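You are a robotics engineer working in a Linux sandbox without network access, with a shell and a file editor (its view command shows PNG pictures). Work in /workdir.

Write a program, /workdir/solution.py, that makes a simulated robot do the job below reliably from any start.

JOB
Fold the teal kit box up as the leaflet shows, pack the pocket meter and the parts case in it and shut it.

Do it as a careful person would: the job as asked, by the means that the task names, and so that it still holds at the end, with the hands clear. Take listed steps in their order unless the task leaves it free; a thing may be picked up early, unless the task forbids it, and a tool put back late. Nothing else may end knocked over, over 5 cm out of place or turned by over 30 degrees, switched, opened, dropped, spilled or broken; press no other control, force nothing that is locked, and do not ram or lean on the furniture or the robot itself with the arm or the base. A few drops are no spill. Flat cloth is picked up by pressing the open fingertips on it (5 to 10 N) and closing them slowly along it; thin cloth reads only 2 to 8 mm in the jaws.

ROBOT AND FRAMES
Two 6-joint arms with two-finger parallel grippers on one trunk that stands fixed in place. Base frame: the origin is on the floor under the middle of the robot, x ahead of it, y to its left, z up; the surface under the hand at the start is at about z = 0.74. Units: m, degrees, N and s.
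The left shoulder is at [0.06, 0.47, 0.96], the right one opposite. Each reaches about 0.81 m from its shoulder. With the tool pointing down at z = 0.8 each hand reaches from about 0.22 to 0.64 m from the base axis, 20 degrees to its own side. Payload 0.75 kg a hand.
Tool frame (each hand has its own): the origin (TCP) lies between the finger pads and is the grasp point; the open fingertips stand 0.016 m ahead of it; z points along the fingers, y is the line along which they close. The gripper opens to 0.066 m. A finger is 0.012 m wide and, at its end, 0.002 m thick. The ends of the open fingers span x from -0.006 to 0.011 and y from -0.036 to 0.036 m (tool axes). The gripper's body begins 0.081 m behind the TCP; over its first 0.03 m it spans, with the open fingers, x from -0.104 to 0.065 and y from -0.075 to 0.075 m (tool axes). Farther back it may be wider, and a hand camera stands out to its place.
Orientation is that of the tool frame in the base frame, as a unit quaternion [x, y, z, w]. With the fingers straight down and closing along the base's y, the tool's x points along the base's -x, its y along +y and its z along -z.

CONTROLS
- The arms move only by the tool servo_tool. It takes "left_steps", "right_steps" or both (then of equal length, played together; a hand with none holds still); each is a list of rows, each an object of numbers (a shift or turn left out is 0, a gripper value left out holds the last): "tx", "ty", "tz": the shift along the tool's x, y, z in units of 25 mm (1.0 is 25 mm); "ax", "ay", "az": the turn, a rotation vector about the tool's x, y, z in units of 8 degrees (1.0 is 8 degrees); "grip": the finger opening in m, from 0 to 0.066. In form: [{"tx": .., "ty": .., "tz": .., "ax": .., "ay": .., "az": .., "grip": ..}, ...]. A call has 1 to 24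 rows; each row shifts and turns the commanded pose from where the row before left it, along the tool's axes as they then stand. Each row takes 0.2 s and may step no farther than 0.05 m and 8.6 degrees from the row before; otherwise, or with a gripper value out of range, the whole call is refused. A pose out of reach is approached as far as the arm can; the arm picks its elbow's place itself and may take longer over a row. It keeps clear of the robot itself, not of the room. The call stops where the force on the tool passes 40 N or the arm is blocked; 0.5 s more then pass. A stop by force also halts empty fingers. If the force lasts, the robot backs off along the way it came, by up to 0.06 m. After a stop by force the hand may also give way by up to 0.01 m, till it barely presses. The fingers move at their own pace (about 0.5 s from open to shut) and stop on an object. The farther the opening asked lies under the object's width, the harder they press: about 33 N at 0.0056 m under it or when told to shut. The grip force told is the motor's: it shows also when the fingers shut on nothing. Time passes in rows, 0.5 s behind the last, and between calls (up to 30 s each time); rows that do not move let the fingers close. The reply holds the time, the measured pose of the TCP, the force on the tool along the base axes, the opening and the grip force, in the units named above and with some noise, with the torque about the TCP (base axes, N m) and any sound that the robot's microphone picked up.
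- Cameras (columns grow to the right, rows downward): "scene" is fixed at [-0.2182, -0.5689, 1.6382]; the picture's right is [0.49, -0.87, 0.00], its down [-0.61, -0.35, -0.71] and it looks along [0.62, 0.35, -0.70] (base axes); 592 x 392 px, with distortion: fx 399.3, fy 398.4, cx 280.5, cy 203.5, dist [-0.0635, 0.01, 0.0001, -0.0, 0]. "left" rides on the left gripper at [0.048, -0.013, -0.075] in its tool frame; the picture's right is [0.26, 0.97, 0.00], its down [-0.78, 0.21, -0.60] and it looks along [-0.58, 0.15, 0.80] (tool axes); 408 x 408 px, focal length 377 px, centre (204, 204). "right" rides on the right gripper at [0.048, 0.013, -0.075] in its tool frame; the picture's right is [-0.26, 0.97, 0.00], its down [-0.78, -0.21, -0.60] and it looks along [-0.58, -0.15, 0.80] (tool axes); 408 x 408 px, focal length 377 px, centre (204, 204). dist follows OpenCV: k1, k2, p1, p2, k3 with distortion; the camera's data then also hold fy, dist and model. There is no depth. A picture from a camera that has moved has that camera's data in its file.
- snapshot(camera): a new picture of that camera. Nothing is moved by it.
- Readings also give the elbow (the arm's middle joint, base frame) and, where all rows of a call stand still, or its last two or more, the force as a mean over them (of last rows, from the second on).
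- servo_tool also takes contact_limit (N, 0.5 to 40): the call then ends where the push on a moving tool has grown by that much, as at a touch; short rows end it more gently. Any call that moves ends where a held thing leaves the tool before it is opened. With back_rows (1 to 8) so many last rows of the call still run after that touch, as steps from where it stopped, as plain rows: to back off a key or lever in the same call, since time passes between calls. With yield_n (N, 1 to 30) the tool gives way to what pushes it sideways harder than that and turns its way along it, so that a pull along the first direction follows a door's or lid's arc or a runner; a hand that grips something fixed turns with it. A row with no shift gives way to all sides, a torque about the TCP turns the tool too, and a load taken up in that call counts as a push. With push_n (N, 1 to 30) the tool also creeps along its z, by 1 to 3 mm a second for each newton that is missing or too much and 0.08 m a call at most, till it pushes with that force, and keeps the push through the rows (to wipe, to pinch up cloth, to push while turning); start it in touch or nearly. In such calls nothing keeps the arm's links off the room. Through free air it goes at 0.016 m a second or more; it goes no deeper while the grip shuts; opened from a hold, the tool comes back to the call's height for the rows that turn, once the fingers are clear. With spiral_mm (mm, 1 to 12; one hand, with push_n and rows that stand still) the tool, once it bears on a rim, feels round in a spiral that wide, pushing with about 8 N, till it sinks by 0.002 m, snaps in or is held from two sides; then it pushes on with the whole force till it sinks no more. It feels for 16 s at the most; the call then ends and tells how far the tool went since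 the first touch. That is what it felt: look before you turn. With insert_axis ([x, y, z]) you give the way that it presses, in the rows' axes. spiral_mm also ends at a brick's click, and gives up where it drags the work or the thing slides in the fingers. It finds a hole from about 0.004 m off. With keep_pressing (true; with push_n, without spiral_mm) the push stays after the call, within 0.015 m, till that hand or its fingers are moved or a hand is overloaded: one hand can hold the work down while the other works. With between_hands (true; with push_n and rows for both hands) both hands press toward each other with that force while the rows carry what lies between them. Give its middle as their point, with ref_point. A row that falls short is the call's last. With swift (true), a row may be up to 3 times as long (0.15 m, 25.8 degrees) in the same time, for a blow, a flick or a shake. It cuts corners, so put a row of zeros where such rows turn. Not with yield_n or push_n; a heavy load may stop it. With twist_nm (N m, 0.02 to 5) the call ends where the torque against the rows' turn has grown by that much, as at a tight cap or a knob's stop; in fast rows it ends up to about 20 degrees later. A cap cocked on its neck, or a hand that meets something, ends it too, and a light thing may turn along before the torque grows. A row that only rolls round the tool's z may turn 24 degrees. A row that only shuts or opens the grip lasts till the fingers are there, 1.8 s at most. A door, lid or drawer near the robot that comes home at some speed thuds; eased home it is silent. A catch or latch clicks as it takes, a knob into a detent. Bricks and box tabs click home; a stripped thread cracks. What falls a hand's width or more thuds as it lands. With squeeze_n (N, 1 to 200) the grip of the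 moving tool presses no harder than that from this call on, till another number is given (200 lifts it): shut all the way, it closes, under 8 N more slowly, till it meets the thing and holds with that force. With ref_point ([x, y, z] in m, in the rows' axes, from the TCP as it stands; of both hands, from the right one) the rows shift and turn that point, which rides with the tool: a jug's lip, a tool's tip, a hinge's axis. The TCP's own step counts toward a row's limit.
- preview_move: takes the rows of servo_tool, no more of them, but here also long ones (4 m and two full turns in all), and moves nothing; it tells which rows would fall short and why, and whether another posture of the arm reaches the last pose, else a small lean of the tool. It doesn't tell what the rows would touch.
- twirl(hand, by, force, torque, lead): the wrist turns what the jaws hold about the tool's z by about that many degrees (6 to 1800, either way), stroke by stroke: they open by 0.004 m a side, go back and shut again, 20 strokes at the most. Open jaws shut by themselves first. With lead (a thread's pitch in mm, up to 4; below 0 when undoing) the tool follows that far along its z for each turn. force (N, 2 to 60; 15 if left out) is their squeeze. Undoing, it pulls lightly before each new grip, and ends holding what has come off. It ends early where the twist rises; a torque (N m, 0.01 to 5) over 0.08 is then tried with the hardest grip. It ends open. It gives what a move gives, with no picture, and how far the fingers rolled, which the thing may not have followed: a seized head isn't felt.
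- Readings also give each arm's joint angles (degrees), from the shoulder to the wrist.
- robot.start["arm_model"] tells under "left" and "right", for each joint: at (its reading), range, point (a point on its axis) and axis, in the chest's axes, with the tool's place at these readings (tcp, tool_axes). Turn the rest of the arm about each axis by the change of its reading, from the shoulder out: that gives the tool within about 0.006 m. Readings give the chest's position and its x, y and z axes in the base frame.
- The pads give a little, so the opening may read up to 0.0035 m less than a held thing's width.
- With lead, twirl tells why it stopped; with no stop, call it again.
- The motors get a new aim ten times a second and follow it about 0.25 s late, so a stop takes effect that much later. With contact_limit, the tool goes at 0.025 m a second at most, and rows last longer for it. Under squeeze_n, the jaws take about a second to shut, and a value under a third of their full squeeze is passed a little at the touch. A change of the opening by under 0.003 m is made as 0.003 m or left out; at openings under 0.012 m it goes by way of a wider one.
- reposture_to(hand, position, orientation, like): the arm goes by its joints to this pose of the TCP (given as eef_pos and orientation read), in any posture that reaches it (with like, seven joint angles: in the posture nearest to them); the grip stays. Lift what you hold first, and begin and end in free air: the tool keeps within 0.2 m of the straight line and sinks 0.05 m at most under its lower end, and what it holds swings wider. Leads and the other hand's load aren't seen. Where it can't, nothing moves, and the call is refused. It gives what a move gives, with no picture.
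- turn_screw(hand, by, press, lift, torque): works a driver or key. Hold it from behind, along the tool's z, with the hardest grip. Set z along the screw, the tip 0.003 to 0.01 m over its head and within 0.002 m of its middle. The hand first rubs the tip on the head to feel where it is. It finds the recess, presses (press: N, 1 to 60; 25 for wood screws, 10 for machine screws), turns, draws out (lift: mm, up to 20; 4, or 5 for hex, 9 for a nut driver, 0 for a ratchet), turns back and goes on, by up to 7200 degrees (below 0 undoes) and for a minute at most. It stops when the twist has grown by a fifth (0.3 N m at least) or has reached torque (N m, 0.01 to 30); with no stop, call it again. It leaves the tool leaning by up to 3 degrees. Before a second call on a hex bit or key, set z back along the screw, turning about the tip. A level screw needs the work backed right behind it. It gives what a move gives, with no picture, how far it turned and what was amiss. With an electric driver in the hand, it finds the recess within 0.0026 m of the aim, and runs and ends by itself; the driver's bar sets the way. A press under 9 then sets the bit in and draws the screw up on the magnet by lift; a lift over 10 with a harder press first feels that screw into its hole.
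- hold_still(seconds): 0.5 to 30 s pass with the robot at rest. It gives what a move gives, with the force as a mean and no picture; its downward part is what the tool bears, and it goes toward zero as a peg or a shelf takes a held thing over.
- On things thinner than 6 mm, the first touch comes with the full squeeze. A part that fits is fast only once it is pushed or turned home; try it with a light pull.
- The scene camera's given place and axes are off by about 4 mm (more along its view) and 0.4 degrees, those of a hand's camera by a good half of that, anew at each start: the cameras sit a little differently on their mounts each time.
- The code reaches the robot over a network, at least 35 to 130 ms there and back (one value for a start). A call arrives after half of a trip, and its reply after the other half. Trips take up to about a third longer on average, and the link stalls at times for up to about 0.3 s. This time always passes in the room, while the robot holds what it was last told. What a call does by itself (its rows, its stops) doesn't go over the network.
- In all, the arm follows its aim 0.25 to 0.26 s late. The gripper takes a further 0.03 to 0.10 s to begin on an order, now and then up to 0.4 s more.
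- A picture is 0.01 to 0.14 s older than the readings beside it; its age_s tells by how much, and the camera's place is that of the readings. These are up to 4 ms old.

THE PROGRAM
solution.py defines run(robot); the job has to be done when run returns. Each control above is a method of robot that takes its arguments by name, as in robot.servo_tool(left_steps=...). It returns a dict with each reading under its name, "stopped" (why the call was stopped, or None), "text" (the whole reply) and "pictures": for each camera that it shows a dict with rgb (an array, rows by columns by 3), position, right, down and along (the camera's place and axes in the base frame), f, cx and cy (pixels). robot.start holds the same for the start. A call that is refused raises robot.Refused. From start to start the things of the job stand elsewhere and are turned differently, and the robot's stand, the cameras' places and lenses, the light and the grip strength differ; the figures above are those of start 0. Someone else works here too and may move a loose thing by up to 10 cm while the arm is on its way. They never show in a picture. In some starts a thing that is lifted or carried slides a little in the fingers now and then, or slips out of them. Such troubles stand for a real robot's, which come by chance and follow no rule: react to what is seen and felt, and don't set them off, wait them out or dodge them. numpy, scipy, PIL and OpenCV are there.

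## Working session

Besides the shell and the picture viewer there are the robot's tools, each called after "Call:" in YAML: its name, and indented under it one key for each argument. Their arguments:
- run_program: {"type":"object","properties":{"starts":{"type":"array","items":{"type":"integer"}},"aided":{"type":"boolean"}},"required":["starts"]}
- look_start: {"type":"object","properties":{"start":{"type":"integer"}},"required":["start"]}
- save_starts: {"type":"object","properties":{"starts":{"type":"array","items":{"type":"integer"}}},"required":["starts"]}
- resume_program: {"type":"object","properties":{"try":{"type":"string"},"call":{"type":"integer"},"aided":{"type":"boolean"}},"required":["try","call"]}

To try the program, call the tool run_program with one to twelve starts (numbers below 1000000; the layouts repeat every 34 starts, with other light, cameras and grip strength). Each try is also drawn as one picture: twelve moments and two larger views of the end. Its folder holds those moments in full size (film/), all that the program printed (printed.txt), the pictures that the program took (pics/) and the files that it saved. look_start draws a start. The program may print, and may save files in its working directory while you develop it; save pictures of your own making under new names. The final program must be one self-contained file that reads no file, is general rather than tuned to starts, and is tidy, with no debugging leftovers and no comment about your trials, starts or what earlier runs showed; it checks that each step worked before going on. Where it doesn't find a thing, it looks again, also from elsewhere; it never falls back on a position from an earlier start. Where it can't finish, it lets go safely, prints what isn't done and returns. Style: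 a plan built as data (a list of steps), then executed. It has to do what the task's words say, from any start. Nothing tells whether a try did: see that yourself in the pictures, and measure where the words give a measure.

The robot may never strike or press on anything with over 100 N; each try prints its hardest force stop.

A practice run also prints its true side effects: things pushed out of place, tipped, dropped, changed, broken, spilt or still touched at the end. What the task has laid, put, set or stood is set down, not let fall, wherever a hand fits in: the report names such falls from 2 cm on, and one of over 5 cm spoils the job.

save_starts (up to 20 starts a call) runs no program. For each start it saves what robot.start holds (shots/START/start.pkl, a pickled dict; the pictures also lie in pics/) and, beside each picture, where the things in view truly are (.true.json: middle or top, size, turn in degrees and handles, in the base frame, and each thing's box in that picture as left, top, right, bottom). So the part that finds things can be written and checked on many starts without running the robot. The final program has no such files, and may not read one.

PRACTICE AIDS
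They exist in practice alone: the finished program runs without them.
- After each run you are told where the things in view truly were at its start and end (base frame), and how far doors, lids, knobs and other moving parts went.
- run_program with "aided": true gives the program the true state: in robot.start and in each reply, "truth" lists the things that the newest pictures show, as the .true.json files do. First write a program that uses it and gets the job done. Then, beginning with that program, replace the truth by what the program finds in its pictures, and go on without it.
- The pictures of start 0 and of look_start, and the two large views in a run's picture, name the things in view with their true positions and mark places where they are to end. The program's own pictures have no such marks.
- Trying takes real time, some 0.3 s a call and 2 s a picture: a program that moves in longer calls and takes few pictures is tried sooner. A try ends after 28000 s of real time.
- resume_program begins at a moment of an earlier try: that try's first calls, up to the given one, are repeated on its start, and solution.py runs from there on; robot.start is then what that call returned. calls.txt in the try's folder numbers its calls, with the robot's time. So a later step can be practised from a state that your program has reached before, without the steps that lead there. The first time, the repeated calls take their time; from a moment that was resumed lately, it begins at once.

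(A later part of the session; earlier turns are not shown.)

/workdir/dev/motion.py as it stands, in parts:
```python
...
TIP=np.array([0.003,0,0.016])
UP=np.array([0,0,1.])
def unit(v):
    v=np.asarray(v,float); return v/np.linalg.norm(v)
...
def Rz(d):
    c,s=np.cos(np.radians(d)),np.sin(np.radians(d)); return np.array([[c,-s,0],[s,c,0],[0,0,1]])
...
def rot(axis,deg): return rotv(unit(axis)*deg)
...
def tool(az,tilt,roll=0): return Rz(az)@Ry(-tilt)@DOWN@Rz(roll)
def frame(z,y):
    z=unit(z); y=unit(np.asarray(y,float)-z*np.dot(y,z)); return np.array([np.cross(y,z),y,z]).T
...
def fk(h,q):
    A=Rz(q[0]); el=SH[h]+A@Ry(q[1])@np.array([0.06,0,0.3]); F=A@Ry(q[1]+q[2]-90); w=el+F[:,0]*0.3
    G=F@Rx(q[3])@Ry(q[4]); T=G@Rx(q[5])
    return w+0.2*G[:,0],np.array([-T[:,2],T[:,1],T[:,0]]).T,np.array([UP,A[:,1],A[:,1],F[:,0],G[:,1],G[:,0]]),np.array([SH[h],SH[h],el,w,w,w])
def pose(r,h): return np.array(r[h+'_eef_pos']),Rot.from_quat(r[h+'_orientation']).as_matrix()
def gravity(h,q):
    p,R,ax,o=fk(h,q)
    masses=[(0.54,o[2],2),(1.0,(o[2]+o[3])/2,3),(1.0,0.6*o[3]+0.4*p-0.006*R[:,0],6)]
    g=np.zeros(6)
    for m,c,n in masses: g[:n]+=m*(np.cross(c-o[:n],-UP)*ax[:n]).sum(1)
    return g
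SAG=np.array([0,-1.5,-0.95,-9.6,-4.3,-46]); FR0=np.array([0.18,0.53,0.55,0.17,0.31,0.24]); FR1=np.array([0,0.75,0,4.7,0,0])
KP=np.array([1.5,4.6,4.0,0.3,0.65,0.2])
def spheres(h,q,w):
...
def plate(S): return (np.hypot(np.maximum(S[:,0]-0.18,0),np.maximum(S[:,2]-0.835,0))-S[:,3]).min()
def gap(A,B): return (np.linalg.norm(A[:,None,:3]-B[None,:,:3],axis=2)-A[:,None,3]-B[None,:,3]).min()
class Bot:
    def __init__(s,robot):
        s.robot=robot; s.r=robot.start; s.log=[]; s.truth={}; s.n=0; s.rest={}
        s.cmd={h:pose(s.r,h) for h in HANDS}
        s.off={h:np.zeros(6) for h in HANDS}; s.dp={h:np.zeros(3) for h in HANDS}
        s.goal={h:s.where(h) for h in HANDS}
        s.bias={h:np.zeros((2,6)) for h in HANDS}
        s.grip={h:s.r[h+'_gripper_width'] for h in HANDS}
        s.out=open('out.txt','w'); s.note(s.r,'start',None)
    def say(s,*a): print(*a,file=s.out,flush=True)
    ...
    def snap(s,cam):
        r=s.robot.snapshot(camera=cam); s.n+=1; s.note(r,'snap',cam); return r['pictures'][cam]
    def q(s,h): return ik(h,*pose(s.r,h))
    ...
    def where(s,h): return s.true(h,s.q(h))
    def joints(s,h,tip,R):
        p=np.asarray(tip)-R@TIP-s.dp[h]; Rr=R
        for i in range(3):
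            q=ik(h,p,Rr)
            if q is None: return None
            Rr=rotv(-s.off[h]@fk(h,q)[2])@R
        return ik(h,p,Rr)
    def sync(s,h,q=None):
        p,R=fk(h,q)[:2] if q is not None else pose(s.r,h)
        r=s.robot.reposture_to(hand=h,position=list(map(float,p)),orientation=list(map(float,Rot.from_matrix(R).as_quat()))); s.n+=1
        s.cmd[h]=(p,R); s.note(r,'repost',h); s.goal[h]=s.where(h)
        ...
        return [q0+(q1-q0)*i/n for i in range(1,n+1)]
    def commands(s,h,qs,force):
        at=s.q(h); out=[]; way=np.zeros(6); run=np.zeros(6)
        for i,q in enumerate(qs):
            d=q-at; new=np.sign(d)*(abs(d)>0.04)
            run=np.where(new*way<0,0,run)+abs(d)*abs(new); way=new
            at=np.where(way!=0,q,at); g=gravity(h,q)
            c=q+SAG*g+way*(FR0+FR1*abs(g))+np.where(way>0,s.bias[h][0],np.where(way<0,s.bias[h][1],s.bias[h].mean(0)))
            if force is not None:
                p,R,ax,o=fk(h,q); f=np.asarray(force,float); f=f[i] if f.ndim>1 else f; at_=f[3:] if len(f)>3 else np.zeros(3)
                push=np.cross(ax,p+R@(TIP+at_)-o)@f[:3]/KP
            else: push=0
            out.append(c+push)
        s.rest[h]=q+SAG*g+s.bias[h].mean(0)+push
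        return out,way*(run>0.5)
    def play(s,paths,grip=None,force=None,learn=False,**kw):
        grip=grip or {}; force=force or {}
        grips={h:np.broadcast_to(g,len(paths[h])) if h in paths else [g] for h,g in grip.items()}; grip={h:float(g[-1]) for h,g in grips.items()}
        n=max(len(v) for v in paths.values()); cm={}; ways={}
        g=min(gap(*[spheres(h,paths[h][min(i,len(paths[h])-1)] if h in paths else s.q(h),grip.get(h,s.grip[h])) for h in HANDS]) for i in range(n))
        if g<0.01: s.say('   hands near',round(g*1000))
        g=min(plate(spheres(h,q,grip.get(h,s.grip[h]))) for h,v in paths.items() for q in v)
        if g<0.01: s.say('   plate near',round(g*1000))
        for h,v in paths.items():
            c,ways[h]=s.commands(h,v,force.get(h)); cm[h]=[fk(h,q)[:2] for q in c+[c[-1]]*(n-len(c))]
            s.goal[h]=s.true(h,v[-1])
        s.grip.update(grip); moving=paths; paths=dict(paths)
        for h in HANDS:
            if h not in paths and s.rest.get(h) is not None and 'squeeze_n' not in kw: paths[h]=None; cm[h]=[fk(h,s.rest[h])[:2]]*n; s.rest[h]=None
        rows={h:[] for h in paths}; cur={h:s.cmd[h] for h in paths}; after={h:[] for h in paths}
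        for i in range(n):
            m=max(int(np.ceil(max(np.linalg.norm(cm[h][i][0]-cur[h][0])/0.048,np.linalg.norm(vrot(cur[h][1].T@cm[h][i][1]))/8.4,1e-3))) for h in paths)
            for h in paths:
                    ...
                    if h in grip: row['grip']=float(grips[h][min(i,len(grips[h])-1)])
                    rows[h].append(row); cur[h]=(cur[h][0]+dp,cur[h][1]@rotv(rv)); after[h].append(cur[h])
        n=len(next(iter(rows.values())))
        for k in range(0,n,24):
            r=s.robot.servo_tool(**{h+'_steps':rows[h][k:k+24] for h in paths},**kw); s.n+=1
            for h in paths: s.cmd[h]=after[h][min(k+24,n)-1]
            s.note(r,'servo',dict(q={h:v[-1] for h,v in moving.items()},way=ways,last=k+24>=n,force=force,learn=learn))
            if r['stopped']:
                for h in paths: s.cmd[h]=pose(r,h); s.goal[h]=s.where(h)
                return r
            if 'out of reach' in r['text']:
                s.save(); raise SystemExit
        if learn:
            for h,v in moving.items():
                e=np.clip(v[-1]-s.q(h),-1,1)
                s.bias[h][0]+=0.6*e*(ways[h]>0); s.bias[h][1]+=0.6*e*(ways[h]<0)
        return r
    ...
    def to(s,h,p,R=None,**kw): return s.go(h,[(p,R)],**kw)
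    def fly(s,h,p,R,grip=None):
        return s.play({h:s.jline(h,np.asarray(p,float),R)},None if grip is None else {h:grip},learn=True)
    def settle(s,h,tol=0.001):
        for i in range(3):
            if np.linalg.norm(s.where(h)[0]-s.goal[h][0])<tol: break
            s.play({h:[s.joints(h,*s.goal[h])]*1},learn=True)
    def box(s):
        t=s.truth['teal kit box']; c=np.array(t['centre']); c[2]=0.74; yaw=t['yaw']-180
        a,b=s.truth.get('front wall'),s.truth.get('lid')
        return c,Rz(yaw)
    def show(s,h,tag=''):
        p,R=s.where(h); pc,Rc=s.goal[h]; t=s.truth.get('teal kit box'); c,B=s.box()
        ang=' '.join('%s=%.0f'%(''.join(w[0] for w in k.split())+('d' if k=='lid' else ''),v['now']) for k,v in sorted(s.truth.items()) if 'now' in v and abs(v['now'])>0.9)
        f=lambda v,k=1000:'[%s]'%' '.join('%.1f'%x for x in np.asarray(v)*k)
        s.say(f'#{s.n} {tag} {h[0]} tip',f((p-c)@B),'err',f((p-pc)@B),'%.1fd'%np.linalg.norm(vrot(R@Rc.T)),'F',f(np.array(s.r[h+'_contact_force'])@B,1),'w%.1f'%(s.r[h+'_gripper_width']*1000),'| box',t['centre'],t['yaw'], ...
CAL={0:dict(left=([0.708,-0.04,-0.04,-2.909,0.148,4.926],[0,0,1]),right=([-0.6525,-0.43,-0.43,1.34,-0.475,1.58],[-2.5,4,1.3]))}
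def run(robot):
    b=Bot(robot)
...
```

Call:
resume_program:
  try: "009_start0"
  call: 4
  aided: true

```text
start 0: the program ran to its end; ended at 43 s after 36 calls; force stops 1, the hardest at 40 N; side effects: none; picture: runs/028_start0/film.png
truly, at the start (base frame, m): teal kit box middle [0.414, -0.004, 0.742], turned 169.0 degrees; pocket meter middle [0.435, 0.295, 0.748], turned 27.0 degrees; teal kit box inside top [0.413, -0.005, 0.743], turned 169.0 degrees; parts case middle [0.573, -0.283, 0.748], turned -154.0 degrees; teal kit box right front ear middle [0.326, 0.128, 0.742], turned to 0.0 degrees (shut 90.0, open 0.0); teal kit box wall top middle [0.44, 0.133, 0.742], turned to 0.0 degrees (shut 90.0, open 0.0); teal kit box inner wall middle [0.445, 0.16, 0.742], turned to 0.0 degrees (shut 90.0, open 0.0); teal kit box front wall middle [0.434, 0.106, 0.742], turned to 0.0 degrees (shut 90.0, open 0.0); teal kit box right side middle [0.304, 0.017, 0.742], turned to -0.0 degrees (shut 90.0, open 0.0); teal kit box left front ear middle [0.544, 0.086, 0.742], turned to 0.0 degrees (shut 90.0, open 0.0); teal kit box right back ear middle [0.284, -0.092, 0.742], turned to -0.0 degrees (shut 90.0, open 0.0); teal kit box left side middle [0.523, -0.025, 0.742], turned to -0.0 degrees (shut 90.0, open 0.0); parts holder middle [0.58, -0.86, 0.75], turned -90.0 degrees; teal kit box back wall middle [0.393, -0.113, 0.742], turned to -0.1 degrees (shut 90.0, open 0.0); orange pulley middle [0.351, 0.475, 0.762], turned 180.0 degrees; box leaflet middle [0.68, 0.042, 0.873], turned -101.0 degrees
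truly, at the end (base frame, m): teal kit box middle [0.417, 0.002, 0.742], turned 169.0 degrees; pocket meter middle [0.435, 0.295, 0.748], turned 27.0 degrees; teal kit box inside top [0.416, 0.0, 0.743], turned 169.0 degrees; parts case middle [0.573, -0.283, 0.748], turned -154.0 degrees; teal kit box right lid wing middle [0.276, -0.195, 0.746], turned to 13.5 degrees (shut 90.0, open 0.0); teal kit box lid middle [0.375, -0.211, 0.741], turned to 0.2 degrees (shut 90.0, open 0.0); teal kit box right back ear middle [0.287, -0.086, 0.742], turned to 0.0 degrees (shut 90.0, open 0.0); teal kit box lid flap middle [0.356, -0.311, 0.742], turned to 0.4 degrees (shut 90.0, open 0.0); teal kit box back wall middle [0.395, -0.107, 0.742], turned to -0.3 degrees (shut 90.0, open 0.0); teal kit box right front ear middle [0.329, 0.134, 0.742], turned to 0.1 degrees (shut 90.0, open 0.0); teal kit box right side middle [0.307, 0.023, 0.742], turned to 0.1 degrees (shut 90.0, open 0.0); teal kit box front wall middle [0.438, 0.111, 0.741], turned to 0.1 degrees (shut 90.0, open 0.0); teal kit box wall top middle [0.443, 0.139, 0.741], turned to 0.0 degrees (shut 90.0, open 0.0); teal kit box inner wall middle [0.448, 0.166, 0.742], turned to 0.0 degrees (shut 90.0, open 0.0); teal kit box left side middle [0.526, -0.019, 0.742], turned to 0.1 degrees (shut 90.0, open 0.0); teal kit box left front ear middle [0.547, 0.091, 0.742], turned to 0.1 degrees (shut 90.0, open 0.0)
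truly, parts that move: teal kit box right front ear turns from 90 (shut) to 0 (open) degrees: 0 at the start, 0 to 0.1 on the way, 0.1 at the end; teal kit box wall top turns from 90 (shut) to 0 (open) degrees: 0 at the start, 0 to 0 on the way, 0 at the end; teal kit box inner wall turns from 90 (shut) to 0 (open) degrees: 0 at the start, 0 to 0 on the way, 0 at the end; teal kit box front wall turns from 90 (shut) to 0 (open) degrees: 0 at the start, 0 to 0.1 on the way, 0.1 at the end; teal kit box right side turns from 90 (shut) to 0 (open) degrees: -0 at the start, -0 to 0.1 on the way, 0.1 at the end; teal kit box left front ear turns from 90 (shut) to 0 (open) degrees: 0 at the start, 0 to 0.1 on the way, 0.1 at the end; teal kit box right back ear turns from 90 (shut) to 0 (open) degrees: -0 at the start, -0 to -0 on the way, 0 at the end; teal kit box left side turns from 90 (shut) to 0 (open) degrees: -0 at the start, -0 to 0.1 on the way, 0.1 at the end
```

```bash
cd /workdir; ./o | cut -c1-200
```

```text
== /workdir/runs/028_start0
#8 right near inner [  60.8 -236.4    9.7] outer [ 126.7 -236.4    6.7] phi -2.6 w 65.9 0.0 [4.2, 2.0, 4.7] [0.414, -0.004, 0.742] 0.0 over 6.7
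#9 right down inner [  61.3 -236.6    3.8] outer [ 126.4 -236.8    1. ] phi -2.5 w 65.1 0.1 [-6.7, -4.2, 27.8] [0.414, -0.004, 0.742] 0.0 over 1.0
#10 right close inner [  61.7 -236.9    3.8] outer [ 121.8 -237.     1.2] phi -2.5 w 60.1 9.0 [8.9, 2.1, 20.4] [0.415, -0.004, 0.742] 0.3 over 1.0
#11 right rock inner [  61.8 -236.9    3.8] outer [ 121.8 -237.     1.4] phi -2.3 w 60.1 8.5 [13.0, 2.9, 18.0] [0.415, -0.004, 0.742] 0.4 over 1.1
#12 right rock inner [  61.5 -237.     3.8] outer [ 121.6 -237.2    3.8] phi -0.0 w 60.1 8.6 [15.8, 3.4, 8.9] [0.415, -0.004, 0.742] 3.8 over 1.1
#13 right rock inner [  61.9 -237.3    3.7] outer [ 121.5 -237.4    6.5] phi 2.7 w 59.7 8.1 [17.6, 4.0, 8.7] [0.415, -0.004, 0.742] 7.9 over 0.9
#14 right rock inner [  61.5 -238.1    3.4] outer [ 120.6 -238.4    9.3] phi 5.6 w 59.3 9.1 [17.8, 3.9, 8.0] [0.415, -0.003, 0.742] 12.1 over 0.7
#15 right rock inner [  61.1 -237.8    3.4] outer [ 119.8 -238.3   12.1] phi 8.4 w 59.3 8.5 [16.1, 4.4, 8.3] [0.415, -0.003, 0.742] 16.2 over 0.6
#16 right rock inner [  60.6 -238.     3.6] outer [ 118.  -238.8   15.2] phi 11.4 w 58.5 9.4 [15.3, 4.5, 7.3] [0.415, -0.003, 0.742] 20.6 over 0.7
#17 right rock inner [  60.9 -237.8    4. ] outer [ 117.  -238.7   19.2] phi 15.2 w 58.1 7.5 [16.8, 4.8, 9.3] [0.415, -0.003, 0.742] 26.0 over 1.2
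#18 right rock inner [  67.8 -238.2    4.4] outer [ 114.6 -238.8   20.4] phi 18.8 w 49.5 0.0 [9.7, 3.8, 6.2] [0.413, -0.001, 0.742] 10.3 over 13.1
#19 right rock inner [  68.9 -238.1    4.5] outer [ 113.8 -239.    24.4] phi 23.8 w 49.1 0.2 [9.6, 5.0, 10.5] [0.413, -0.001, 0.742] 10.3 over 17.0
#20 right rock inner [  70.  -238.1    4.8] outer [ 112.5 -239.1   28. ] phi 28.7 w 48.4 0.0 [3.0, 2.2, 32.3] [0.413, -0.001, 0.742] 10.3 over 20.7
#22 right up inner [  72.2 -235.3   82.1] outer [ 137.3 -234.    82.3] phi 0.2 w 65.1 0.1 [-15.3, -8.4, 1.7] [0.409, -0.001, 0.742] 10.3 over 75.0
#26 right near inner [ -61.4 -235.8    9. ] outer [-126.4 -235.6    5.9] phi -2.7 w 65.1 0.0 [3.0, 2.5, 6.1] [0.409, -0.001, 0.742] 0.0 over 5.9
#27 right down inner [ -63.2 -238.4    3.1] outer [-128.2 -237.6    0.6] phi -2.2 w 65.1 0.0 [0.7, -0.5, 30.3] [0.409, -0.001, 0.742] 0.3 over 0.4
#28 right close inner [ -63.  -238.7    3.2] outer [-121.5 -237.7    1.1] phi -2.1 w 58.5 9.4 [-10.4, -15.2, 27.6] [0.409, -0.001, 0.742] 0.7 over 0.6
#29 right rock inner [ -63.1 -238.6    3.2] outer [-121.5 -237.7    1.1] phi -2.0 w 58.5 9.0 [-11.5, -15.9, 27.5] [0.409, -0.001, 0.742] 0.8 over 0.5
#30 right rock inner [ -63.8 -238.5    3.3] outer [-122.3 -237.7    3.5] phi 0.2 w 58.5 8.7 [-11.7, -13.4, 25.9] [0.409, -0.001, 0.742] 3.9 over 0.7
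#31 right rock inner [ -63.9 -238.3    3.2] outer [-121.9 -237.4    6.1] phi 2.9 w 58.1 8.3 [-12.7, -12.8, 26.3] [0.409, -0.001, 0.742] 7.8 over 0.5
#32 right rock inner [ -65.2 -238.2    3.3] outer [-122.6 -237.4    9.4] phi 6.1 w 57.7 9.1 [-14.2, -11.2, 23.8] [0.41, -0.001, 0.742] 12.2 over 0.7
#33 right rock inner [ -65.3 -238.2    3.5] outer [-122.4 -237.4   12.1] phi 8.5 w 57.7 8.3 [-15.7, -11.1, 25.5] [0.41, -0.001, 0.742] 15.8 over 0.9
#34 right rock inner [ -65.5 -238.     3.5] outer [-121.6 -237.3   15.2] phi 11.9 w 57.3 9.1 [-16.4, -11.3, 27.9] [0.41, -0.001, 0.742] 20.6 over 0.8
#35 right rock inner [ -65.7 -237.8    4. ] outer [-120.3 -237.2   18.9] phi 15.3 w 56.6 8.4 [-18.5, -12.4, 28.7] [0.41, -0.001, 0.742] 25.4 over 1.3
#36 right rock inner [ -64.8 -238.1    3.9] outer [-118.  -237.7   22.3] phi 19.0 w 56.2 7.8 [-19.5, -11.3, 29.9] [0.41, 0.0, 0.742] 30.7 over 1.2
   >> ['stopped in row 1 (right hand): the force on the tool passed its limit at 40 N (the readings are from after the stop); the commanded pose is now the measured one']
#37 right rock inner [ -66.9 -237.5    5.3] outer [-114.7 -237.4   26.5] phi 23.8 w 52.3 0.1 [1.7, 1.7, -3.5] [0.41, 0.0, 0.742] 18.0 over 13.7
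#38 right rock inner [ -67.7 -237.5    4.9] outer [-114.3 -237.5   29.2] phi 27.5 w 52.6 0.0 [-18.5, -8.7, 23.0] [0.413, 0.001, 0.742] 13.5 over 19.6
#40 right up inner [ -71.  -236.1   88.6] outer [-136.5 -234.9   88.1] phi -0.5 w 65.5 0.1 [8.9, 11.2, -3.9] [0.417, 0.002, 0.742] 13.5 over 78.5
```

```bash
cd /workdir; cat > dev/prim.py <<'E'
def leanframe(u,lean):
    z=unit(-UP+lean); return [frame(z,s*u) for s in (1,-1)]
def pick(b,h,p,Rs):
    qs=[b.joints(h,p,R) for R in Rs]
    return Rs[min((abs(q[5]),i) for i,q in enumerate(qs) if q is not None)[1]]
def corner(R): return np.array([-0.005*np.sign(R[2,0])*min(1,abs(R[2,0])*8),0,0])
def tips(b,h,u):
    p,R=b.where(h); w=b.r[h+'_gripper_width']; c,B=b.box(); s=np.sign(R[:,1]@u)
    return [(p+R@corner(R)+k*s*R[:,1]*w/2-c)@B*1000 for k in (-1,1)]
def axes(b,cam='scene'):
    b.snap(cam); c,B=b.box(); return (lambda x,y,z=0:c+B@np.array([x,y,z])/1000),B[:,0],B[:,1]
def path(b,h,ways,**kw):
    """ways: (tip,R,grip,force)"""
    f6=lambda f:np.zeros(6) if f is None else np.r_[f,np.zeros(6-len(f))]
    qs=[b.joints(h,w[0],w[1]) for w in ways]; assert all(q is not None for q in qs),'unreachable'
    return b.play({h:qs},{h:np.array([w[2] for w in ways])},{h:np.array([f6(w[3]) for w in ways])},**kw)
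def pry(b,h,H,u,L,lean,rock=18,press=18,assist=2,name=None,sq=9,mid=-2.5):
    ax=np.cross(u,UP); d=61.5-L
    R0=pick(b,h,H,leanframe(u,lean)); cn=corner(R0)
    def at(phi,w,dz=0,out=0):
        R=rot(ax,phi)@R0; P=H+u*(L+out-w)/1000+UP*0.003
        return P+UP*dz/1000+rot(ax,phi)@u*w/2000-R@cn,R
    def show(t):
        i,o=tips(b,h,u); w=b.r[h+'_gripper_width']*1000; phi=np.degrees(np.arcsin((o[2]-i[2])/w))
        b.say('#%d'%b.n,h,t,'inner',i.round(1),'outer',o.round(1),'phi %.1f'%phi,'w %.1f'%w,b.r[h+'_grip_force'],b.r[h+'_contact_force'],b.truth['teal kit box']['centre'],b.truth.get(name,{}).get('now'))
    w0=66; pt=cn-R0.T@u*(L+d)/2000; F=[0,0,-press,*(pt/2)]; G=[*(-u*assist-UP*press),*pt]
    b.fly(h,*at(mid,w0,70,4),grip=w0/1000)
    b.to(h,*at(mid,w0,7,4),step=0.015,grip=w0/1000,learn=True)
    b.to(h,*at(mid,w0,0,4),step=0.004,force=F); show('down')
    b.to(h,*at(mid,L+d),grip=(L+d-12)/1000,force=F,squeeze_n=sq); show('close')
    path(b,h,[(*at(p,L+d-2-p/10),(L+d-12)/1000,G) for p in np.arange(-2,rock+1,2)]); show('rock')
    b.to(h,*at(rock,L+d,8),grip=0.066)
    b.to(h,*at(rock/2,w0,40,5)); show('up')
def hold(b,h,p,R,f=12,grip=0):
    b.fly(h,p+UP*0.08,R,grip=grip); b.to(h,p+UP*0.012-R@corner(R),learn=True); b.to(h,p+UP*0.003-R@corner(R),force=[0,0,-f],step=0.005); b.show(h,'hold')
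def lift(b,h,dz=0.08,back=0):
    p,R=b.goal[h]; b.to(h,p+UP*0.01,step=0.005); b.to(h,p+UP*dz-R[:,2]*back)
def sweep(b,h,H,u,L,lean,th0,top,ramp=5,parts=3):
    ax=np.cross(u,UP); R=pick(b,h,H,[rot(ax,-ramp)@R for R in leanframe(u,lean)]); down=rot(ax,-ramp)@-UP
    off=lambda w:-rot(ax,-ramp)@u*w/2-R@corner(R)
    def arc(a):
        e=rot(ax,a)@u; n=rot(ax,a)@-UP; E=H+UP*0.0015+e*L/1000+n*0.0015
        p=E+down*0.012 if a<90-ramp else E-e*0.010
        p[2]=max(p[2],H[2]+0.001); w=np.interp(a,[50,120],[0.06,0.022])
        return p+off(w),R,w,rot(ax,max(a,np.interp(a,[0,90],[80,90])))@UP*np.interp(a,[10,30,60],[5,4.5,3.5])
    out=H+u*(L+6)/1000+off(0.06)
    b.fly(h,out+UP*0.04,R,grip=0.06)
    b.to(h,out+UP*0.001,step=0.008,learn=True); b.show(h,'beside')
    for part in np.array_split(np.linspace(th0,top,int((top-th0)/5)+2),parts):
        path(b,h,[arc(a) for a in part]); b.show(h,'swept %d'%part[-1])
    return arc
def drag(b,goal,yaw=0,f=6):
    c,B=b.box(); y0=np.degrees(np.arctan2(B[1,0],B[0,0])); spots={'left':np.array([0,0.11,0.003]),'right':np.array([0,-0.2,0.003])}; Rs={}
    for h,s in spots.items():
        Rs[h]=tool(-60 if h=='left' else 60,15,0); hold(b,h,c+B@s-UP*0.003,Rs[h],f,0.066 )
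    n=int(max(np.linalg.norm(goal-c)+abs(yaw-y0)*0.004,0.01)/0.006)
    P={}; F={}
    for h,s in spots.items():
        pts=[c+(goal-c)*t+Rz(y0+(yaw-y0)*t)@s for t in np.linspace(0,1,n+1)]
        P[h]=[b.joints(h,p-Rs[h]@corner(Rs[h]),Rs[h]) for p in pts[1:]]; F[h]=[*(unit(pts[-1]-pts[0])*0.4*f-UP*f)]
    b.play(P,None,F); b.show('left','dragged'); b.show('right','dragged')
    for h in spots: lift(b,h)
E
cat > dev/exp.py <<'E'
def body(b):
    W,X,Y=axes(b)
    drag(b,np.array([0.378,0.03,0.74]))
    W,X,Y=axes(b)
    pry(b,'left',W(86.5,55),X,48.9,Y*0,name='left side')
    W,X,Y=axes(b)
    pry(b,'left',W(-86.5,45),-X,48.9,Y*0,name='right side')
    W,X,Y=axes(b)
    hold(b,'right',W(0,-25),tool(80,38,0))
    W,X,Y=axes(b)
    for s in (1,-1):
        arc=sweep(b,'left',W(s*86.5,50),s*X,48.9,-Y*0.4,10,140)
        path(b,'left',[arc(a)[:3]+(None,) for a in (125,110,95,80)]); lift(b,'left',0.05); b.show('left','done')
    lift(b,'right')
    W,X,Y=axes(b); b.show('left')
E
cat dev/motion.py dev/prim.py dev/exp.py > solution.py; python3 - <<'E'
exec(open('/workdir/dev/motion.py').read())
print(tool(80,38,0)); print(tool(-60,15,0))
E
```

```text
[[-0.1368 -0.9848  0.1069]
 [-0.776   0.1736  0.6063]
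 [-0.6157  0.     -0.788 ]]
[[-0.483   0.866   0.1294]
 [ 0.8365  0.5    -0.2241]
 [-0.2588  0.     -0.9659]]
```

Call:
resume_program:
  try: "009_start0"
  call: 4
  aided: true

```text
start 0: the program ran to its end; ended at 85 s after 52 calls; force stops 1, the hardest at 40 N; side effects: none; picture: runs/029_start0/film.png
truly, at the start (base frame, m): teal kit box middle [0.414, -0.004, 0.742], turned 169.0 degrees; pocket meter middle [0.435, 0.295, 0.748], turned 27.0 degrees; teal kit box inside top [0.413, -0.005, 0.743], turned 169.0 degrees; parts case middle [0.573, -0.283, 0.748], turned -154.0 degrees; teal kit box right front ear middle [0.326, 0.128, 0.742], turned to 0.0 degrees (shut 90.0, open 0.0); teal kit box wall top middle [0.44, 0.133, 0.742], turned to 0.0 degrees (shut 90.0, open 0.0); teal kit box inner wall middle [0.445, 0.16, 0.742], turned to 0.0 degrees (shut 90.0, open 0.0); teal kit box front wall middle [0.434, 0.106, 0.742], turned to 0.0 degrees (shut 90.0, open 0.0); teal kit box right side middle [0.304, 0.017, 0.742], turned to -0.0 degrees (shut 90.0, open 0.0); teal kit box left front ear middle [0.544, 0.086, 0.742], turned to 0.0 degrees (shut 90.0, open 0.0); teal kit box right back ear middle [0.284, -0.092, 0.742], turned to -0.0 degrees (shut 90.0, open 0.0); teal kit box left side middle [0.523, -0.025, 0.742], turned to -0.0 degrees (shut 90.0, open 0.0); parts holder middle [0.58, -0.86, 0.75], turned -90.0 degrees; teal kit box back wall middle [0.393, -0.113, 0.742], turned to -0.1 degrees (shut 90.0, open 0.0); orange pulley middle [0.351, 0.475, 0.762], turned 180.0 degrees; box leaflet middle [0.68, 0.042, 0.873], turned -101.0 degrees
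truly, at the end (base frame, m): teal kit box middle [0.403, 0.007, 0.742], turned 178.0 degrees; pocket meter middle [0.435, 0.295, 0.748], turned 27.0 degrees; teal kit box inside top [0.403, 0.006, 0.743], turned 178.0 degrees; parts case middle [0.573, -0.283, 0.748], turned -154.0 degrees; teal kit box right front ear middle [0.297, 0.124, 0.743], turned to 0.1 degrees (shut 90.0, open 0.0); teal kit box right side middle [0.292, 0.012, 0.743], turned to 2.8 degrees (shut 90.0, open 0.0); teal kit box back wall middle [0.399, -0.104, 0.742], turned to -0.0 degrees (shut 90.0, open 0.0); teal kit box left side middle [0.514, 0.003, 0.742], turned to 0.1 degrees (shut 90.0, open 0.0); teal kit box front wall middle [0.407, 0.119, 0.742], turned to 0.0 degrees (shut 90.0, open 0.0); teal kit box wall top middle [0.409, 0.146, 0.742], turned to 0.2 degrees (shut 90.0, open 0.0); teal kit box right back ear middle [0.288, -0.099, 0.743], turned to 0.3 degrees (shut 90.0, open 0.0); teal kit box inner wall middle [0.41, 0.174, 0.742], turned to 0.1 degrees (shut 90.0, open 0.0); teal kit box left front ear middle [0.518, 0.115, 0.742], turned to 0.1 degrees (shut 90.0, open 0.0); teal kit box lid middle [0.395, -0.21, 0.741], turned to 0.0 degrees (shut 90.0, open 0.0); teal kit box left lid wing middle [0.495, -0.217, 0.742], turned to 0.2 degrees (shut 90.0, open 0.0); teal kit box right lid wing middle [0.293, -0.209, 0.742], turned to 0.3 degrees (shut 90.0, open 0.0)
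truly, parts that move: teal kit box right front ear turns from 90 (shut) to 0 (open) degrees: 0 at the start, 0 to 0.1 on the way, 0.1 at the end; teal kit box wall top turns from 90 (shut) to 0 (open) degrees: 0 at the start, 0 to 0.2 on the way, 0.2 at the end; teal kit box inner wall turns from 90 (shut) to 0 (open) degrees: 0 at the start, 0 to 0.1 on the way, 0.1 at the end; teal kit box front wall turns from 90 (shut) to 0 (open) degrees: 0 at the start, 0 to 0.2 on the way, 0 at the end; teal kit box right side turns from 90 (shut) to 0 (open) degrees: -0 at the start, -0 to 2.8 on the way, 2.8 at the end; teal kit box left front ear turns from 90 (shut) to 0 (open) degrees: 0 at the start, 0 to 0.2 on the way, 0.1 at the end; teal kit box right back ear turns from 90 (shut) to 0 (open) degrees: -0 at the start, -0 to 0.3 on the way, 0.3 at the end; teal kit box left side turns from 90 (shut) to 0 (open) degrees: -0 at the start, -0 to 0.2 on the way, 0.1 at the end
```

```bash
cd /workdir; ./o | cut -c1-220
```

```text
== /workdir/runs/029_start0
#8 hold l tip [1.6 108.3 4.3] err [-1.5 2.0 -0.0] 0.4d F [-4.9 2.0 13.4] w65.9 | box [0.414, -0.004, 0.742] 169.0 0 
#11 hold r tip [0.8 -197.8 3.8] err [-0.7 -2.3 -0.5] 0.5d F [-1.9 -2.9 14.4] w65.9 | box [0.414, -0.004, 0.742] 169.0 0 
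#12 dragged l tip [-9.1 112.2 4.9] err [-3.7 2.6 0.6] 0.9d F [12.6 -9.5 -2.3] w65.9 | box [0.382, 0.026, 0.742] 178.0 0 
#12 dragged r tip [3.4 -191.5 3.7] err [-1.7 0.3 -0.6] 0.2d F [-9.3 -12.6 10.1] w65.9 | box [0.382, 0.026, 0.742] 178.0 0 
#20 left down inner [73.6 57.2  2.6] outer [138.6  57.3  -0.2] phi -2.5 w 65.1 0.0 [-16.5, 15.4, 24.6] [0.382, 0.026, 0.741] 0.0
#21 left close inner [73.8 57.   2.6] outer [136.9  57.2   0.1] phi -2.3 w 63.2 7.7 [15.9, -12.7, 15.8] [0.383, 0.026, 0.741] 0.2
#22 left rock inner [72.  55.7  5.1] outer [119.3  56.7  18.6] phi 15.9 w 49.1 0.1 [12.7, -8.8, 11.4] [0.381, 0.025, 0.741] 0.0
#24 left up inner [81.5 54.4 42.7] outer [146.5  53.3  53.5] phi 9.4 w 65.9 0.1 [-16.1, 16.6, 0.8] [0.376, 0.025, 0.742] 0.1
   plate near 9
#28 left down inner [-75.9  47.9   3. ] outer [-141.4   47.     0.9] phi -1.8 w 65.5 0.2 [-1.6, 1.9, 28.6] [0.376, 0.025, 0.741] 0.2
#29 left close inner [-75.8  47.6   3.1] outer [-133.9   46.8    1.1] phi -2.0 w 58.1 9.3 [-4.6, 11.3, 23.8] [0.376, 0.025, 0.741] 0.1
#30 left rock inner [-75.5  49.9   1.1] outer [-123.6   49.8   16. ] phi 17.2 w 50.3 0.0 [-10.9, 14.9, 20.3] [0.376, 0.025, 0.741] 2.3
#32 left up inner [-76.8  46.1  43.3] outer [-141.9   46.    53.8] phi 9.2 w 65.9 0.1 [8.6, -15.0, -5.0] [0.379, 0.023, 0.741] 2.7
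   hands near -7
   hands near -8
#36 hold r tip [-4.1 -22.7 4.4] err [-4.7 -0.5 -1.7] 1.5d F [-8.3 -9.3 19.6] w0.0 | box [0.379, 0.024, 0.741] 179.0 0 rs=3
   hands near -33
   >> ['stopped in row 7 (left hand): the force on the tool passed its limit at 40 N (the readings are from after the stop) (hand on the other arm); the commanded pose is now the measured one']
   hands near -51
#39 beside l tip [90.7 55.7 26.8] err [3.4 -6.7 21.3] 2.3d F [-25.7 17.8 2.2] w60.5 | box [0.403, 0.008, 0.741] 178.0 0 rs=3
#40 swept 53 l tip [54.4 48.7 52.7] err [-8.2 -13.3 20.4] 1.8d F [20.0 -14.9 -6.0] w57.3 | box [0.403, 0.008, 0.741] 178.0 0 rs=3
#41 swept 96 l tip [34.0 49.5 63.2] err [-8.0 -12.2 19.5] 2.1d F [18.6 -13.5 -4.7] w36.3 | box [0.403, 0.008, 0.741] 178.0 0 rs=3
   hands near 8
#42 swept 140 l tip [17.4 53.4 47.1] err [-5.1 -8.0 16.6] 1.5d F [16.2 -13.3 -5.9] w21.5 | box [0.403, 0.008, 0.741] 178.0 0 rs=3
#45 done l tip [54.8 56.9 118.9] err [5.3 -4.9 27.7] 2.4d F [13.6 -9.5 -3.5] w43.3 | box [0.403, 0.008, 0.741] 178.0 0 rs=3
   plate near 4
#47 beside l tip [-129.3 49.5 19.3] err [6.7 -9.1 13.9] 2.2d F [-6.5 7.9 6.0] w60.1 | box [0.403, 0.008, 0.741] 178.0 0 rs=3
#48 swept 53 l tip [-96.7 52.3 50.3] err [14.7 -6.8 18.0] 3.0d F [-2.2 1.6 -9.4] w57.3 | box [0.403, 0.008, 0.741] 178.0 0 rs=3
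#49 swept 96 l tip [-79.1 55.7 55.4] err [11.6 -3.7 11.8] 2.3d F [-9.4 9.6 3.1] w36.3 | box [0.403, 0.008, 0.741] 178.0 0 rs=3
#50 swept 140 l tip [-62.9 55.9 39.4] err [8.3 -3.9 8.9] 1.6d F [-7.7 8.5 5.9] w21.5 | box [0.403, 0.008, 0.741] 178.0 0 rs=3
#53 done l tip [-95.3 53.0 107.7] err [2.8 -6.2 16.5] 1.8d F [-1.1 1.6 -7.9] w43.3 | box [0.403, 0.008, 0.741] 178.0 0 rs=3
#56  l tip [-95.9 53.8 108.6] err [2.3 -6.5 17.4] 1.7d F [2.8 -4.8 3.1] w43.3 | box [0.403, 0.007, 0.742] 178.0 0 rs=3
```

```bash
cd /workdir; python3 - <<'E'
s=open('dev/motion.py').read()
s=s.replace("for h in paths: s.cmd[h]=pose(r,h); s.goal[h]=s.where(h)\n","for h in paths: q=s.q(h); s.cmd[h]=fk(h,q+SAG*gravity(h,q))[:2]; s.goal[h]=s.where(h); s.lost.add(h); s.rest[h]=None\n")
s=s.replace("s.n=0; s.rest={}","s.n=0; s.rest={}; s.lost=set()")
old=s[s.index("    def fly("):s.index("    def settle(")]
new='''    def fly(s,h,p,R,grip=None):
        if h in s.lost: q=s.q(h); s.sync(h,q+SAG*gravity(h,q)); s.lost.discard(h)
        p=np.asarray(p,float); q0=s.q(h); q1=s.joints(h,p,R); assert q1 is not None,'unreachable'
        o='left' if h=='right' else 'right'; other=spheres(o,s.q(o),s.grip[o]); side=np.array([0,1 if h=='left' else -1,0])
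        def seg(a,b):
            n=int(max(1,np.ceil(np.max(abs(b-a)/[3,3,4,6,5,7])))); return [a+(b-a)*i/n for i in range(1,n+1)]
        best=None; zmin=min(p[2],s.where(h)[0][2])
        for back,up in ((0,0),(0,.04),(.06,.03),(.12,.03),(.18,.06)):
            via=[q0]+([s.joints(h,t+side*back+UP*up,Q) for t,Q in (s.where(h),(p,R))] if back+up else [])+[q1]
            if any(v is None for v in via): continue
            qs=sum((seg(a,b) for a,b in zip(via,via[1:])),[]); S=[spheres(h,q,0.066) for q in qs]
            g=min(min(gap(x,other)-0.015,plate(x)-0.005,(x[:,2]-x[:,3]).min()-min(zmin-0.015,0.81)) for x in S)
            if best is None or g>best[0]+0.002: best=(g,qs)
            if g>0: break
        if best[0]<0: s.say('   tight fly',round(best[0]*1000))
        return s.play({h:best[1]},None if grip is None else {h:grip},learn=True)
'''
s=s.replace(old,new)
s=s.replace("if g<0.01: s.say('   hands near',round(g*1000))","if g<0.01: s.say('   hands near',round(g*1000))\n        if g<-0.015: raise SystemExit")
open('dev/motion.py','w').write(s)
s=open('dev/prim.py').read()
s=s.replace("rock=18,press=18,assist=2,name=None,sq=9,mid=-2.5","rock=24,press=15,assist=7,name=None,sq=8,mid=-2.5")
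old=s[s.index("    b.fly(h,*at(mid,w0,70,4)"):s.index("    b.to(h,*at(rock,L+d,8)")]
new='''    b.fly(h,*at(-4.5,w0,70,5),grip=w0/1000)
    b.to(h,*at(-4.5,w0,7,5),step=0.015,grip=w0/1000,learn=True)
    path(b,h,[(*at(-4.5,w0,z,o),w0/1000,[0,0,-3]) for z,o in ((4,5),(2,5),(2,2),(2,-1),(2,-3))]); show('touch')
    path(b,h,[(*at(p,w0,0,-3),w0/1000,[*(-UP*f-u*f/5),*pt/2]) for p,f in ((-3.5,6),(mid,press))]); show('down')
    path(b,h,[(*at(p,w0-2,0,-3),0.045,G) for p in (mid,mid+.3,mid+.6,mid+.9)],squeeze_n=sq); show('close')
    path(b,h,[(*at(p,w0-2-p/6,0,-3),0.045,G) for p in np.arange(-1,rock+1,2)]); show('rock')
    H=H-u*0.006
'''
s=s.replace(old,new)
s+='''
def home(b,h):
    s=1 if h=='left' else -1
    b.fly(h,np.array([0.32,s*0.30,0.88]),tool(-s*45,10,0),grip=0.066)
'''
open('dev/prim.py','w').write(s)
E
cat > dev/exp.py <<'E'
def body(b):
    W,X,Y=axes(b)
    drag(b,np.array([0.372,0.055,0.74]),2)
    W,X,Y=axes(b)
    pry(b,'left',W(86.5,55),X,48.9,Y*0,name='left side')
    W,X,Y=axes(b)
    pry(b,'left',W(-86.5,45),-X,48.9,Y*0,name='right side')
    home(b,'left')
    W,X,Y=axes(b); b.show('left')
E
cat dev/motion.py dev/prim.py dev/exp.py > solution.py
```

```text
(no output)
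```

Call:
resume_program:
  try: "009_start0"
  call: 4
  aided: true

```text
start 0: the program ran to its end; ended at 41 s after 24 calls; force stops 0; side effects: none; picture: runs/030_start0/film.png
truly, at the start (base frame, m): teal kit box middle [0.414, -0.004, 0.742], turned 169.0 degrees; pocket meter middle [0.435, 0.295, 0.748], turned 27.0 degrees; teal kit box inside top [0.413, -0.005, 0.743], turned 169.0 degrees; parts case middle [0.573, -0.283, 0.748], turned -154.0 degrees; teal kit box right front ear middle [0.326, 0.128, 0.742], turned to 0.0 degrees (shut 90.0, open 0.0); teal kit box wall top middle [0.44, 0.133, 0.742], turned to 0.0 degrees (shut 90.0, open 0.0); teal kit box inner wall middle [0.445, 0.16, 0.742], turned to 0.0 degrees (shut 90.0, open 0.0); teal kit box front wall middle [0.434, 0.106, 0.742], turned to 0.0 degrees (shut 90.0, open 0.0); teal kit box right side middle [0.304, 0.017, 0.742], turned to -0.0 degrees (shut 90.0, open 0.0); teal kit box left front ear middle [0.544, 0.086, 0.742], turned to 0.0 degrees (shut 90.0, open 0.0); teal kit box right back ear middle [0.284, -0.092, 0.742], turned to -0.0 degrees (shut 90.0, open 0.0); teal kit box left side middle [0.523, -0.025, 0.742], turned to -0.0 degrees (shut 90.0, open 0.0); parts holder middle [0.58, -0.86, 0.75], turned -90.0 degrees; teal kit box back wall middle [0.393, -0.113, 0.742], turned to -0.1 degrees (shut 90.0, open 0.0); orange pulley middle [0.351, 0.475, 0.762], turned 180.0 degrees; box leaflet middle [0.68, 0.042, 0.873], turned -101.0 degrees
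truly, at the end (base frame, m): teal kit box middle [0.353, 0.046, 0.741], turned 180.0 degrees; pocket meter middle [0.435, 0.295, 0.748], turned 27.0 degrees; teal kit box inside top [0.353, 0.044, 0.743], turned 180.0 degrees; parts case middle [0.573, -0.283, 0.748], turned -154.0 degrees; teal kit box right side middle [0.242, 0.046, 0.742], turned to 0.0 degrees (shut 90.0, open 0.0); teal kit box right front ear middle [0.243, 0.158, 0.742], turned to 0.1 degrees (shut 90.0, open 0.0); teal kit box lid middle [0.353, -0.172, 0.742], turned to -0.0 degrees (shut 90.0, open 0.0); teal kit box left lid wing middle [0.454, -0.175, 0.742], turned to 0.1 degrees (shut 90.0, open 0.0); teal kit box back wall middle [0.353, -0.066, 0.742], turned to 0.0 degrees (shut 90.0, open 0.0); teal kit box front wall middle [0.354, 0.157, 0.742], turned to 0.1 degrees (shut 90.0, open 0.0); teal kit box wall top middle [0.354, 0.185, 0.742], turned to 0.0 degrees (shut 90.0, open 0.0); teal kit box left back ear middle [0.464, -0.065, 0.742], turned to 0.0 degrees (shut 90.0, open 0.0); teal kit box right back ear middle [0.242, -0.065, 0.742], turned to 0.2 degrees (shut 90.0, open 0.0); teal kit box lid flap middle [0.353, -0.273, 0.742], turned to 0.1 degrees (shut 90.0, open 0.0); teal kit box inner wall middle [0.354, 0.212, 0.742], turned to 0.1 degrees (shut 90.0, open 0.0); teal kit box right lid wing middle [0.252, -0.175, 0.742], turned to 0.1 degrees (shut 90.0, open 0.0)
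truly, parts that move: teal kit box right front ear turns from 90 (shut) to 0 (open) degrees: 0 at the start, 0 to 0.1 on the way, 0.1 at the end; teal kit box wall top turns from 90 (shut) to 0 (open) degrees: 0 at the start, 0 to 0.2 on the way, 0 at the end; teal kit box inner wall turns from 90 (shut) to 0 (open) degrees: 0 at the start, 0 to 0.1 on the way, 0.1 at the end; teal kit box front wall turns from 90 (shut) to 0 (open) degrees: 0 at the start, 0 to 0.1 on the way, 0.1 at the end; teal kit box right side turns from 90 (shut) to 0 (open) degrees: -0 at the start, -0 to -0 on the way, 0 at the end; teal kit box left front ear turns from 90 (shut) to 0 (open) degrees: 0 at the start, 0 to 0.1 on the way, 0.1 at the end; teal kit box right back ear turns from 90 (shut) to 0 (open) degrees: -0 at the start, -0 to 0.2 on the way, 0.2 at the end; teal kit box left side turns from 90 (shut) to 0 (open) degrees: -0 at the start, -0.1 to 0.1 on the way, 0.1 at the end
```

```bash
cd /workdir; ./o | cut -c1-220
```

```text
== /workdir/runs/030_start0
#8 hold l tip [1.7 108.2 4.3] err [-1.4 1.8 -0.0] 0.6d F [-4.2 1.8 12.6] w65.9 | box [0.414, -0.004, 0.742] 169.0 0 
#11 hold r tip [-0.3 -197.4 3.8] err [-1.9 -2.0 -0.5] 0.3d F [-2.7 -1.8 14.2] w65.9 | box [0.414, -0.004, 0.742] 169.0 0 
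#12 dragged l tip [-18.2 114.0 5.1] err [-1.9 2.8 0.8] 0.7d F [12.3 -9.1 -1.9] w65.9 | box [0.383, 0.049, 0.742] 178.0 0 
#12 dragged r tip [3.2 -189.4 3.5] err [-1.8 0.3 -0.8] 0.3d F [-9.0 -13.8 10.1] w65.9 | box [0.383, 0.049, 0.742] 178.0 0 
#20 left touch inner [70.6 55.6  4.9] outer [136.3  55.8  -0. ] phi -4.3 w 65.9 0.1 [23.6, -19.2, -5.0] [0.381, 0.049, 0.742] -0.0
#21 left down inner [70.7 54.4  2.9] outer [136.5  53.6   0.1] phi -2.4 w 65.9 0.2 [15.4, -7.5, 4.1] [0.379, 0.049, 0.742] -0.0
#22 left close inner [83.5 54.   3.2] outer [136.3  52.4   0.2] phi -3.2 w 53.0 2.2 [11.7, -2.2, 3.8] [0.366, 0.045, 0.742] -0.1
#23 left rock inner [87.8 50.4  5.2] outer [130.   49.6  20.5] phi 20.0 w 44.9 0.0 [12.6, -11.8, 9.9] [0.355, 0.041, 0.742] 0.0
#25 left up inner [100.9  56.   42.7] outer [165.3  53.9  56.6] phi 12.2 w 65.9 0.2 [-15.0, 14.2, 2.5] [0.353, 0.046, 0.741] 0.1
   plate near -3
   >> ["left hand out of reach, approached as far as the arm can: row 4 (row 4: the arm would meet the robot's body; short by 0.007 m and 0.0 degrees)"]
```

```bash
cd /workdir; python3 - <<'E'
s=open('dev/motion.py').read()
s=s.replace("KP=np.array([1.5,4.6,4.0,0.3,0.65,0.2])","KP=np.array([2.0,4.3,4.3,0.4,0.65,0.15])")
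old=s[s.index("    def commands("):s.index("    def play(")]
new='''    def commands(s,h,qs,force,still=False):
        at=s.q(h); out=[]; way=np.zeros(6); run=np.zeros(6)
        for i,q in enumerate(qs):
            d=q-at; new=np.sign(d)*(abs(d)>0.04)*(not still)
            run=np.where(new*way<0,0,run)+abs(d)*abs(new); way=new
            at=np.where(way!=0,q,at); load=SAG*gravity(h,q)
            if force is not None:
                p,R,ax,o=fk(h,q); f=np.asarray(force,float); f=f[i] if f.ndim>1 else f; at_=f[3:] if len(f)>3 else np.zeros(3)
                load=load+np.cross(ax,p+R@(TIP+at_)-o)@f[:3]/KP
            out.append(q+load+way*(FR0+FR1*abs(load))+np.where(way>0,s.bias[h][0],np.where(way<0,s.bias[h][1],s.bias[h].mean(0))))
        s.rest[h]=q+load+s.bias[h].mean(0)
        return out,way*(run>0.5)
'''
s=s.replace(old,new).replace("FR1=np.array([0,0.75,0,4.7,0,0])","FR1=np.array([0,0.5,0,0.3,0,0])")
s=s.replace("learn=False,**kw):\n        grip=","learn=False,still=(),**kw):\n        grip=").replace("s.commands(h,v,force.get(h))","s.commands(h,v,force.get(h),h in still)")
open('dev/motion.py','w').write(s)
s=open('dev/prim.py').read()
old=s[s.index("def path("):s.index("def pry(")]
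new='''def path(b,h,ways,share=0,**kw):
    """ways: (tip,R,grip,force); the holder takes a share of the push"""
    f6=lambda f:np.zeros(6) if f is None else np.r_[f,np.zeros(6-len(f))]
    qs=[b.joints(h,w[0],w[1]) for w in ways]; assert all(q is not None for q in qs),'unreachable'
    P={h:qs}; F={h:np.array([f6(w[3]) for w in ways])}; still=()
    if share:
        o,q,f=b.holding; P[o]=[q]*len(qs); F[o]=-share*F[h]*[1,1,0,0,0,0]+[0,0,-f,0,0,0]; still=(o,)
    return b.play(P,{h:np.array([w[2] for w in ways])},F,still=still,**kw)
'''
s=s.replace(old,new)
s=s.replace("step=0.005); b.show(h,'hold')","step=0.005); b.show(h,'hold'); b.holding=(h,b.joints(h,*b.goal[h]),f)")
s+='''
def edge(H,u,L,a):
    ax=np.cross(u,UP); e=rot(ax,a)@u; n=rot(ax,a)@-UP
    return H+UP*0.0015+e*L/1000+n*0.0015,e,n
def raise_(b,h,H,u,L,lean,ramp=7,push=10,top=40,w=0.06):
    ax=np.cross(u,UP); R=pick(b,h,H,[rot(ax,-ramp)@R for R in leanframe(u,lean)])
    off=-rot(ax,-ramp)@u*w/2-R@corner(R); pt=R.T@-off; E=H+u*L/1000+off
    b.fly(h,E+u*0.006+UP*0.04,R,grip=w)
    b.to(h,E+u*0.006+UP*0.005,step=0.012,learn=True); b.show(h,'above')
    path(b,h,[(E+u*o/1000+UP*z/1000,R,w,[*(-UP*3),*pt]) for o,z in ((6,2),(6,0),(4,0),(2,0),(0,0))]); b.show(h,'touch')
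    path(b,h,[(E-u*k/1000,R,w,[*(-UP*3-u*push*k/3),*pt]) for k in (1,2,3)],share=0.45); b.show(h,'push')
    for part in np.array_split(np.arange(0,top+1,2.5),3):
        ways=[]
        for a in part:
            p,e,n=edge(H-u*0.003,u,L,a); f=np.interp(a,[0,15,25,45],[0,2.3,3,3.3])
            ways.append((p+off,R,w,[*(-e*push-n*f),*pt]))
        path(b,h,ways,share=0.45); b.show(h,'lifted %d'%a)
    p,e,n=edge(H,u,L,top)
    path(b,h,[(p+off+u*k,R,w,None) for k in (0.003,0.01,0.02)],share=0.45); b.show(h,'off')
'''
open('dev/prim.py','w').write(s)
E
cat > dev/exp.py <<'E'
def body(b):
    W,X,Y=axes(b)
    drag(b,np.array([0.39,0.055,0.74]),2)
    home(b,'left')
    for s in (-1,1):
        W,X,Y=axes(b)
        if s>0: home(b,'left')
        hold(b,'right',W(-s*20,-8),tool(85,45,0),16)
        W,X,Y=axes(b)
        raise_(b,'left',W(s*86.5,15),s*X,48.9,-Y*0.4); b.show('right')
        W,X,Y=axes(b)
        arc=sweep(b,'left',W(s*86.5,20),s*X,48.9,-Y*0.4,18,140,ramp=7)
        path(b,'left',[arc(a)[:3]+(None,) for a in (125,110,95,80)]); lift(b,'left',0.05); b.show('left','done')
        lift(b,'right',0.07)
    W,X,Y=axes(b); b.show('left')
E
cat dev/motion.py dev/prim.py dev/exp.py > solution.py
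```

```text
(no output)
```

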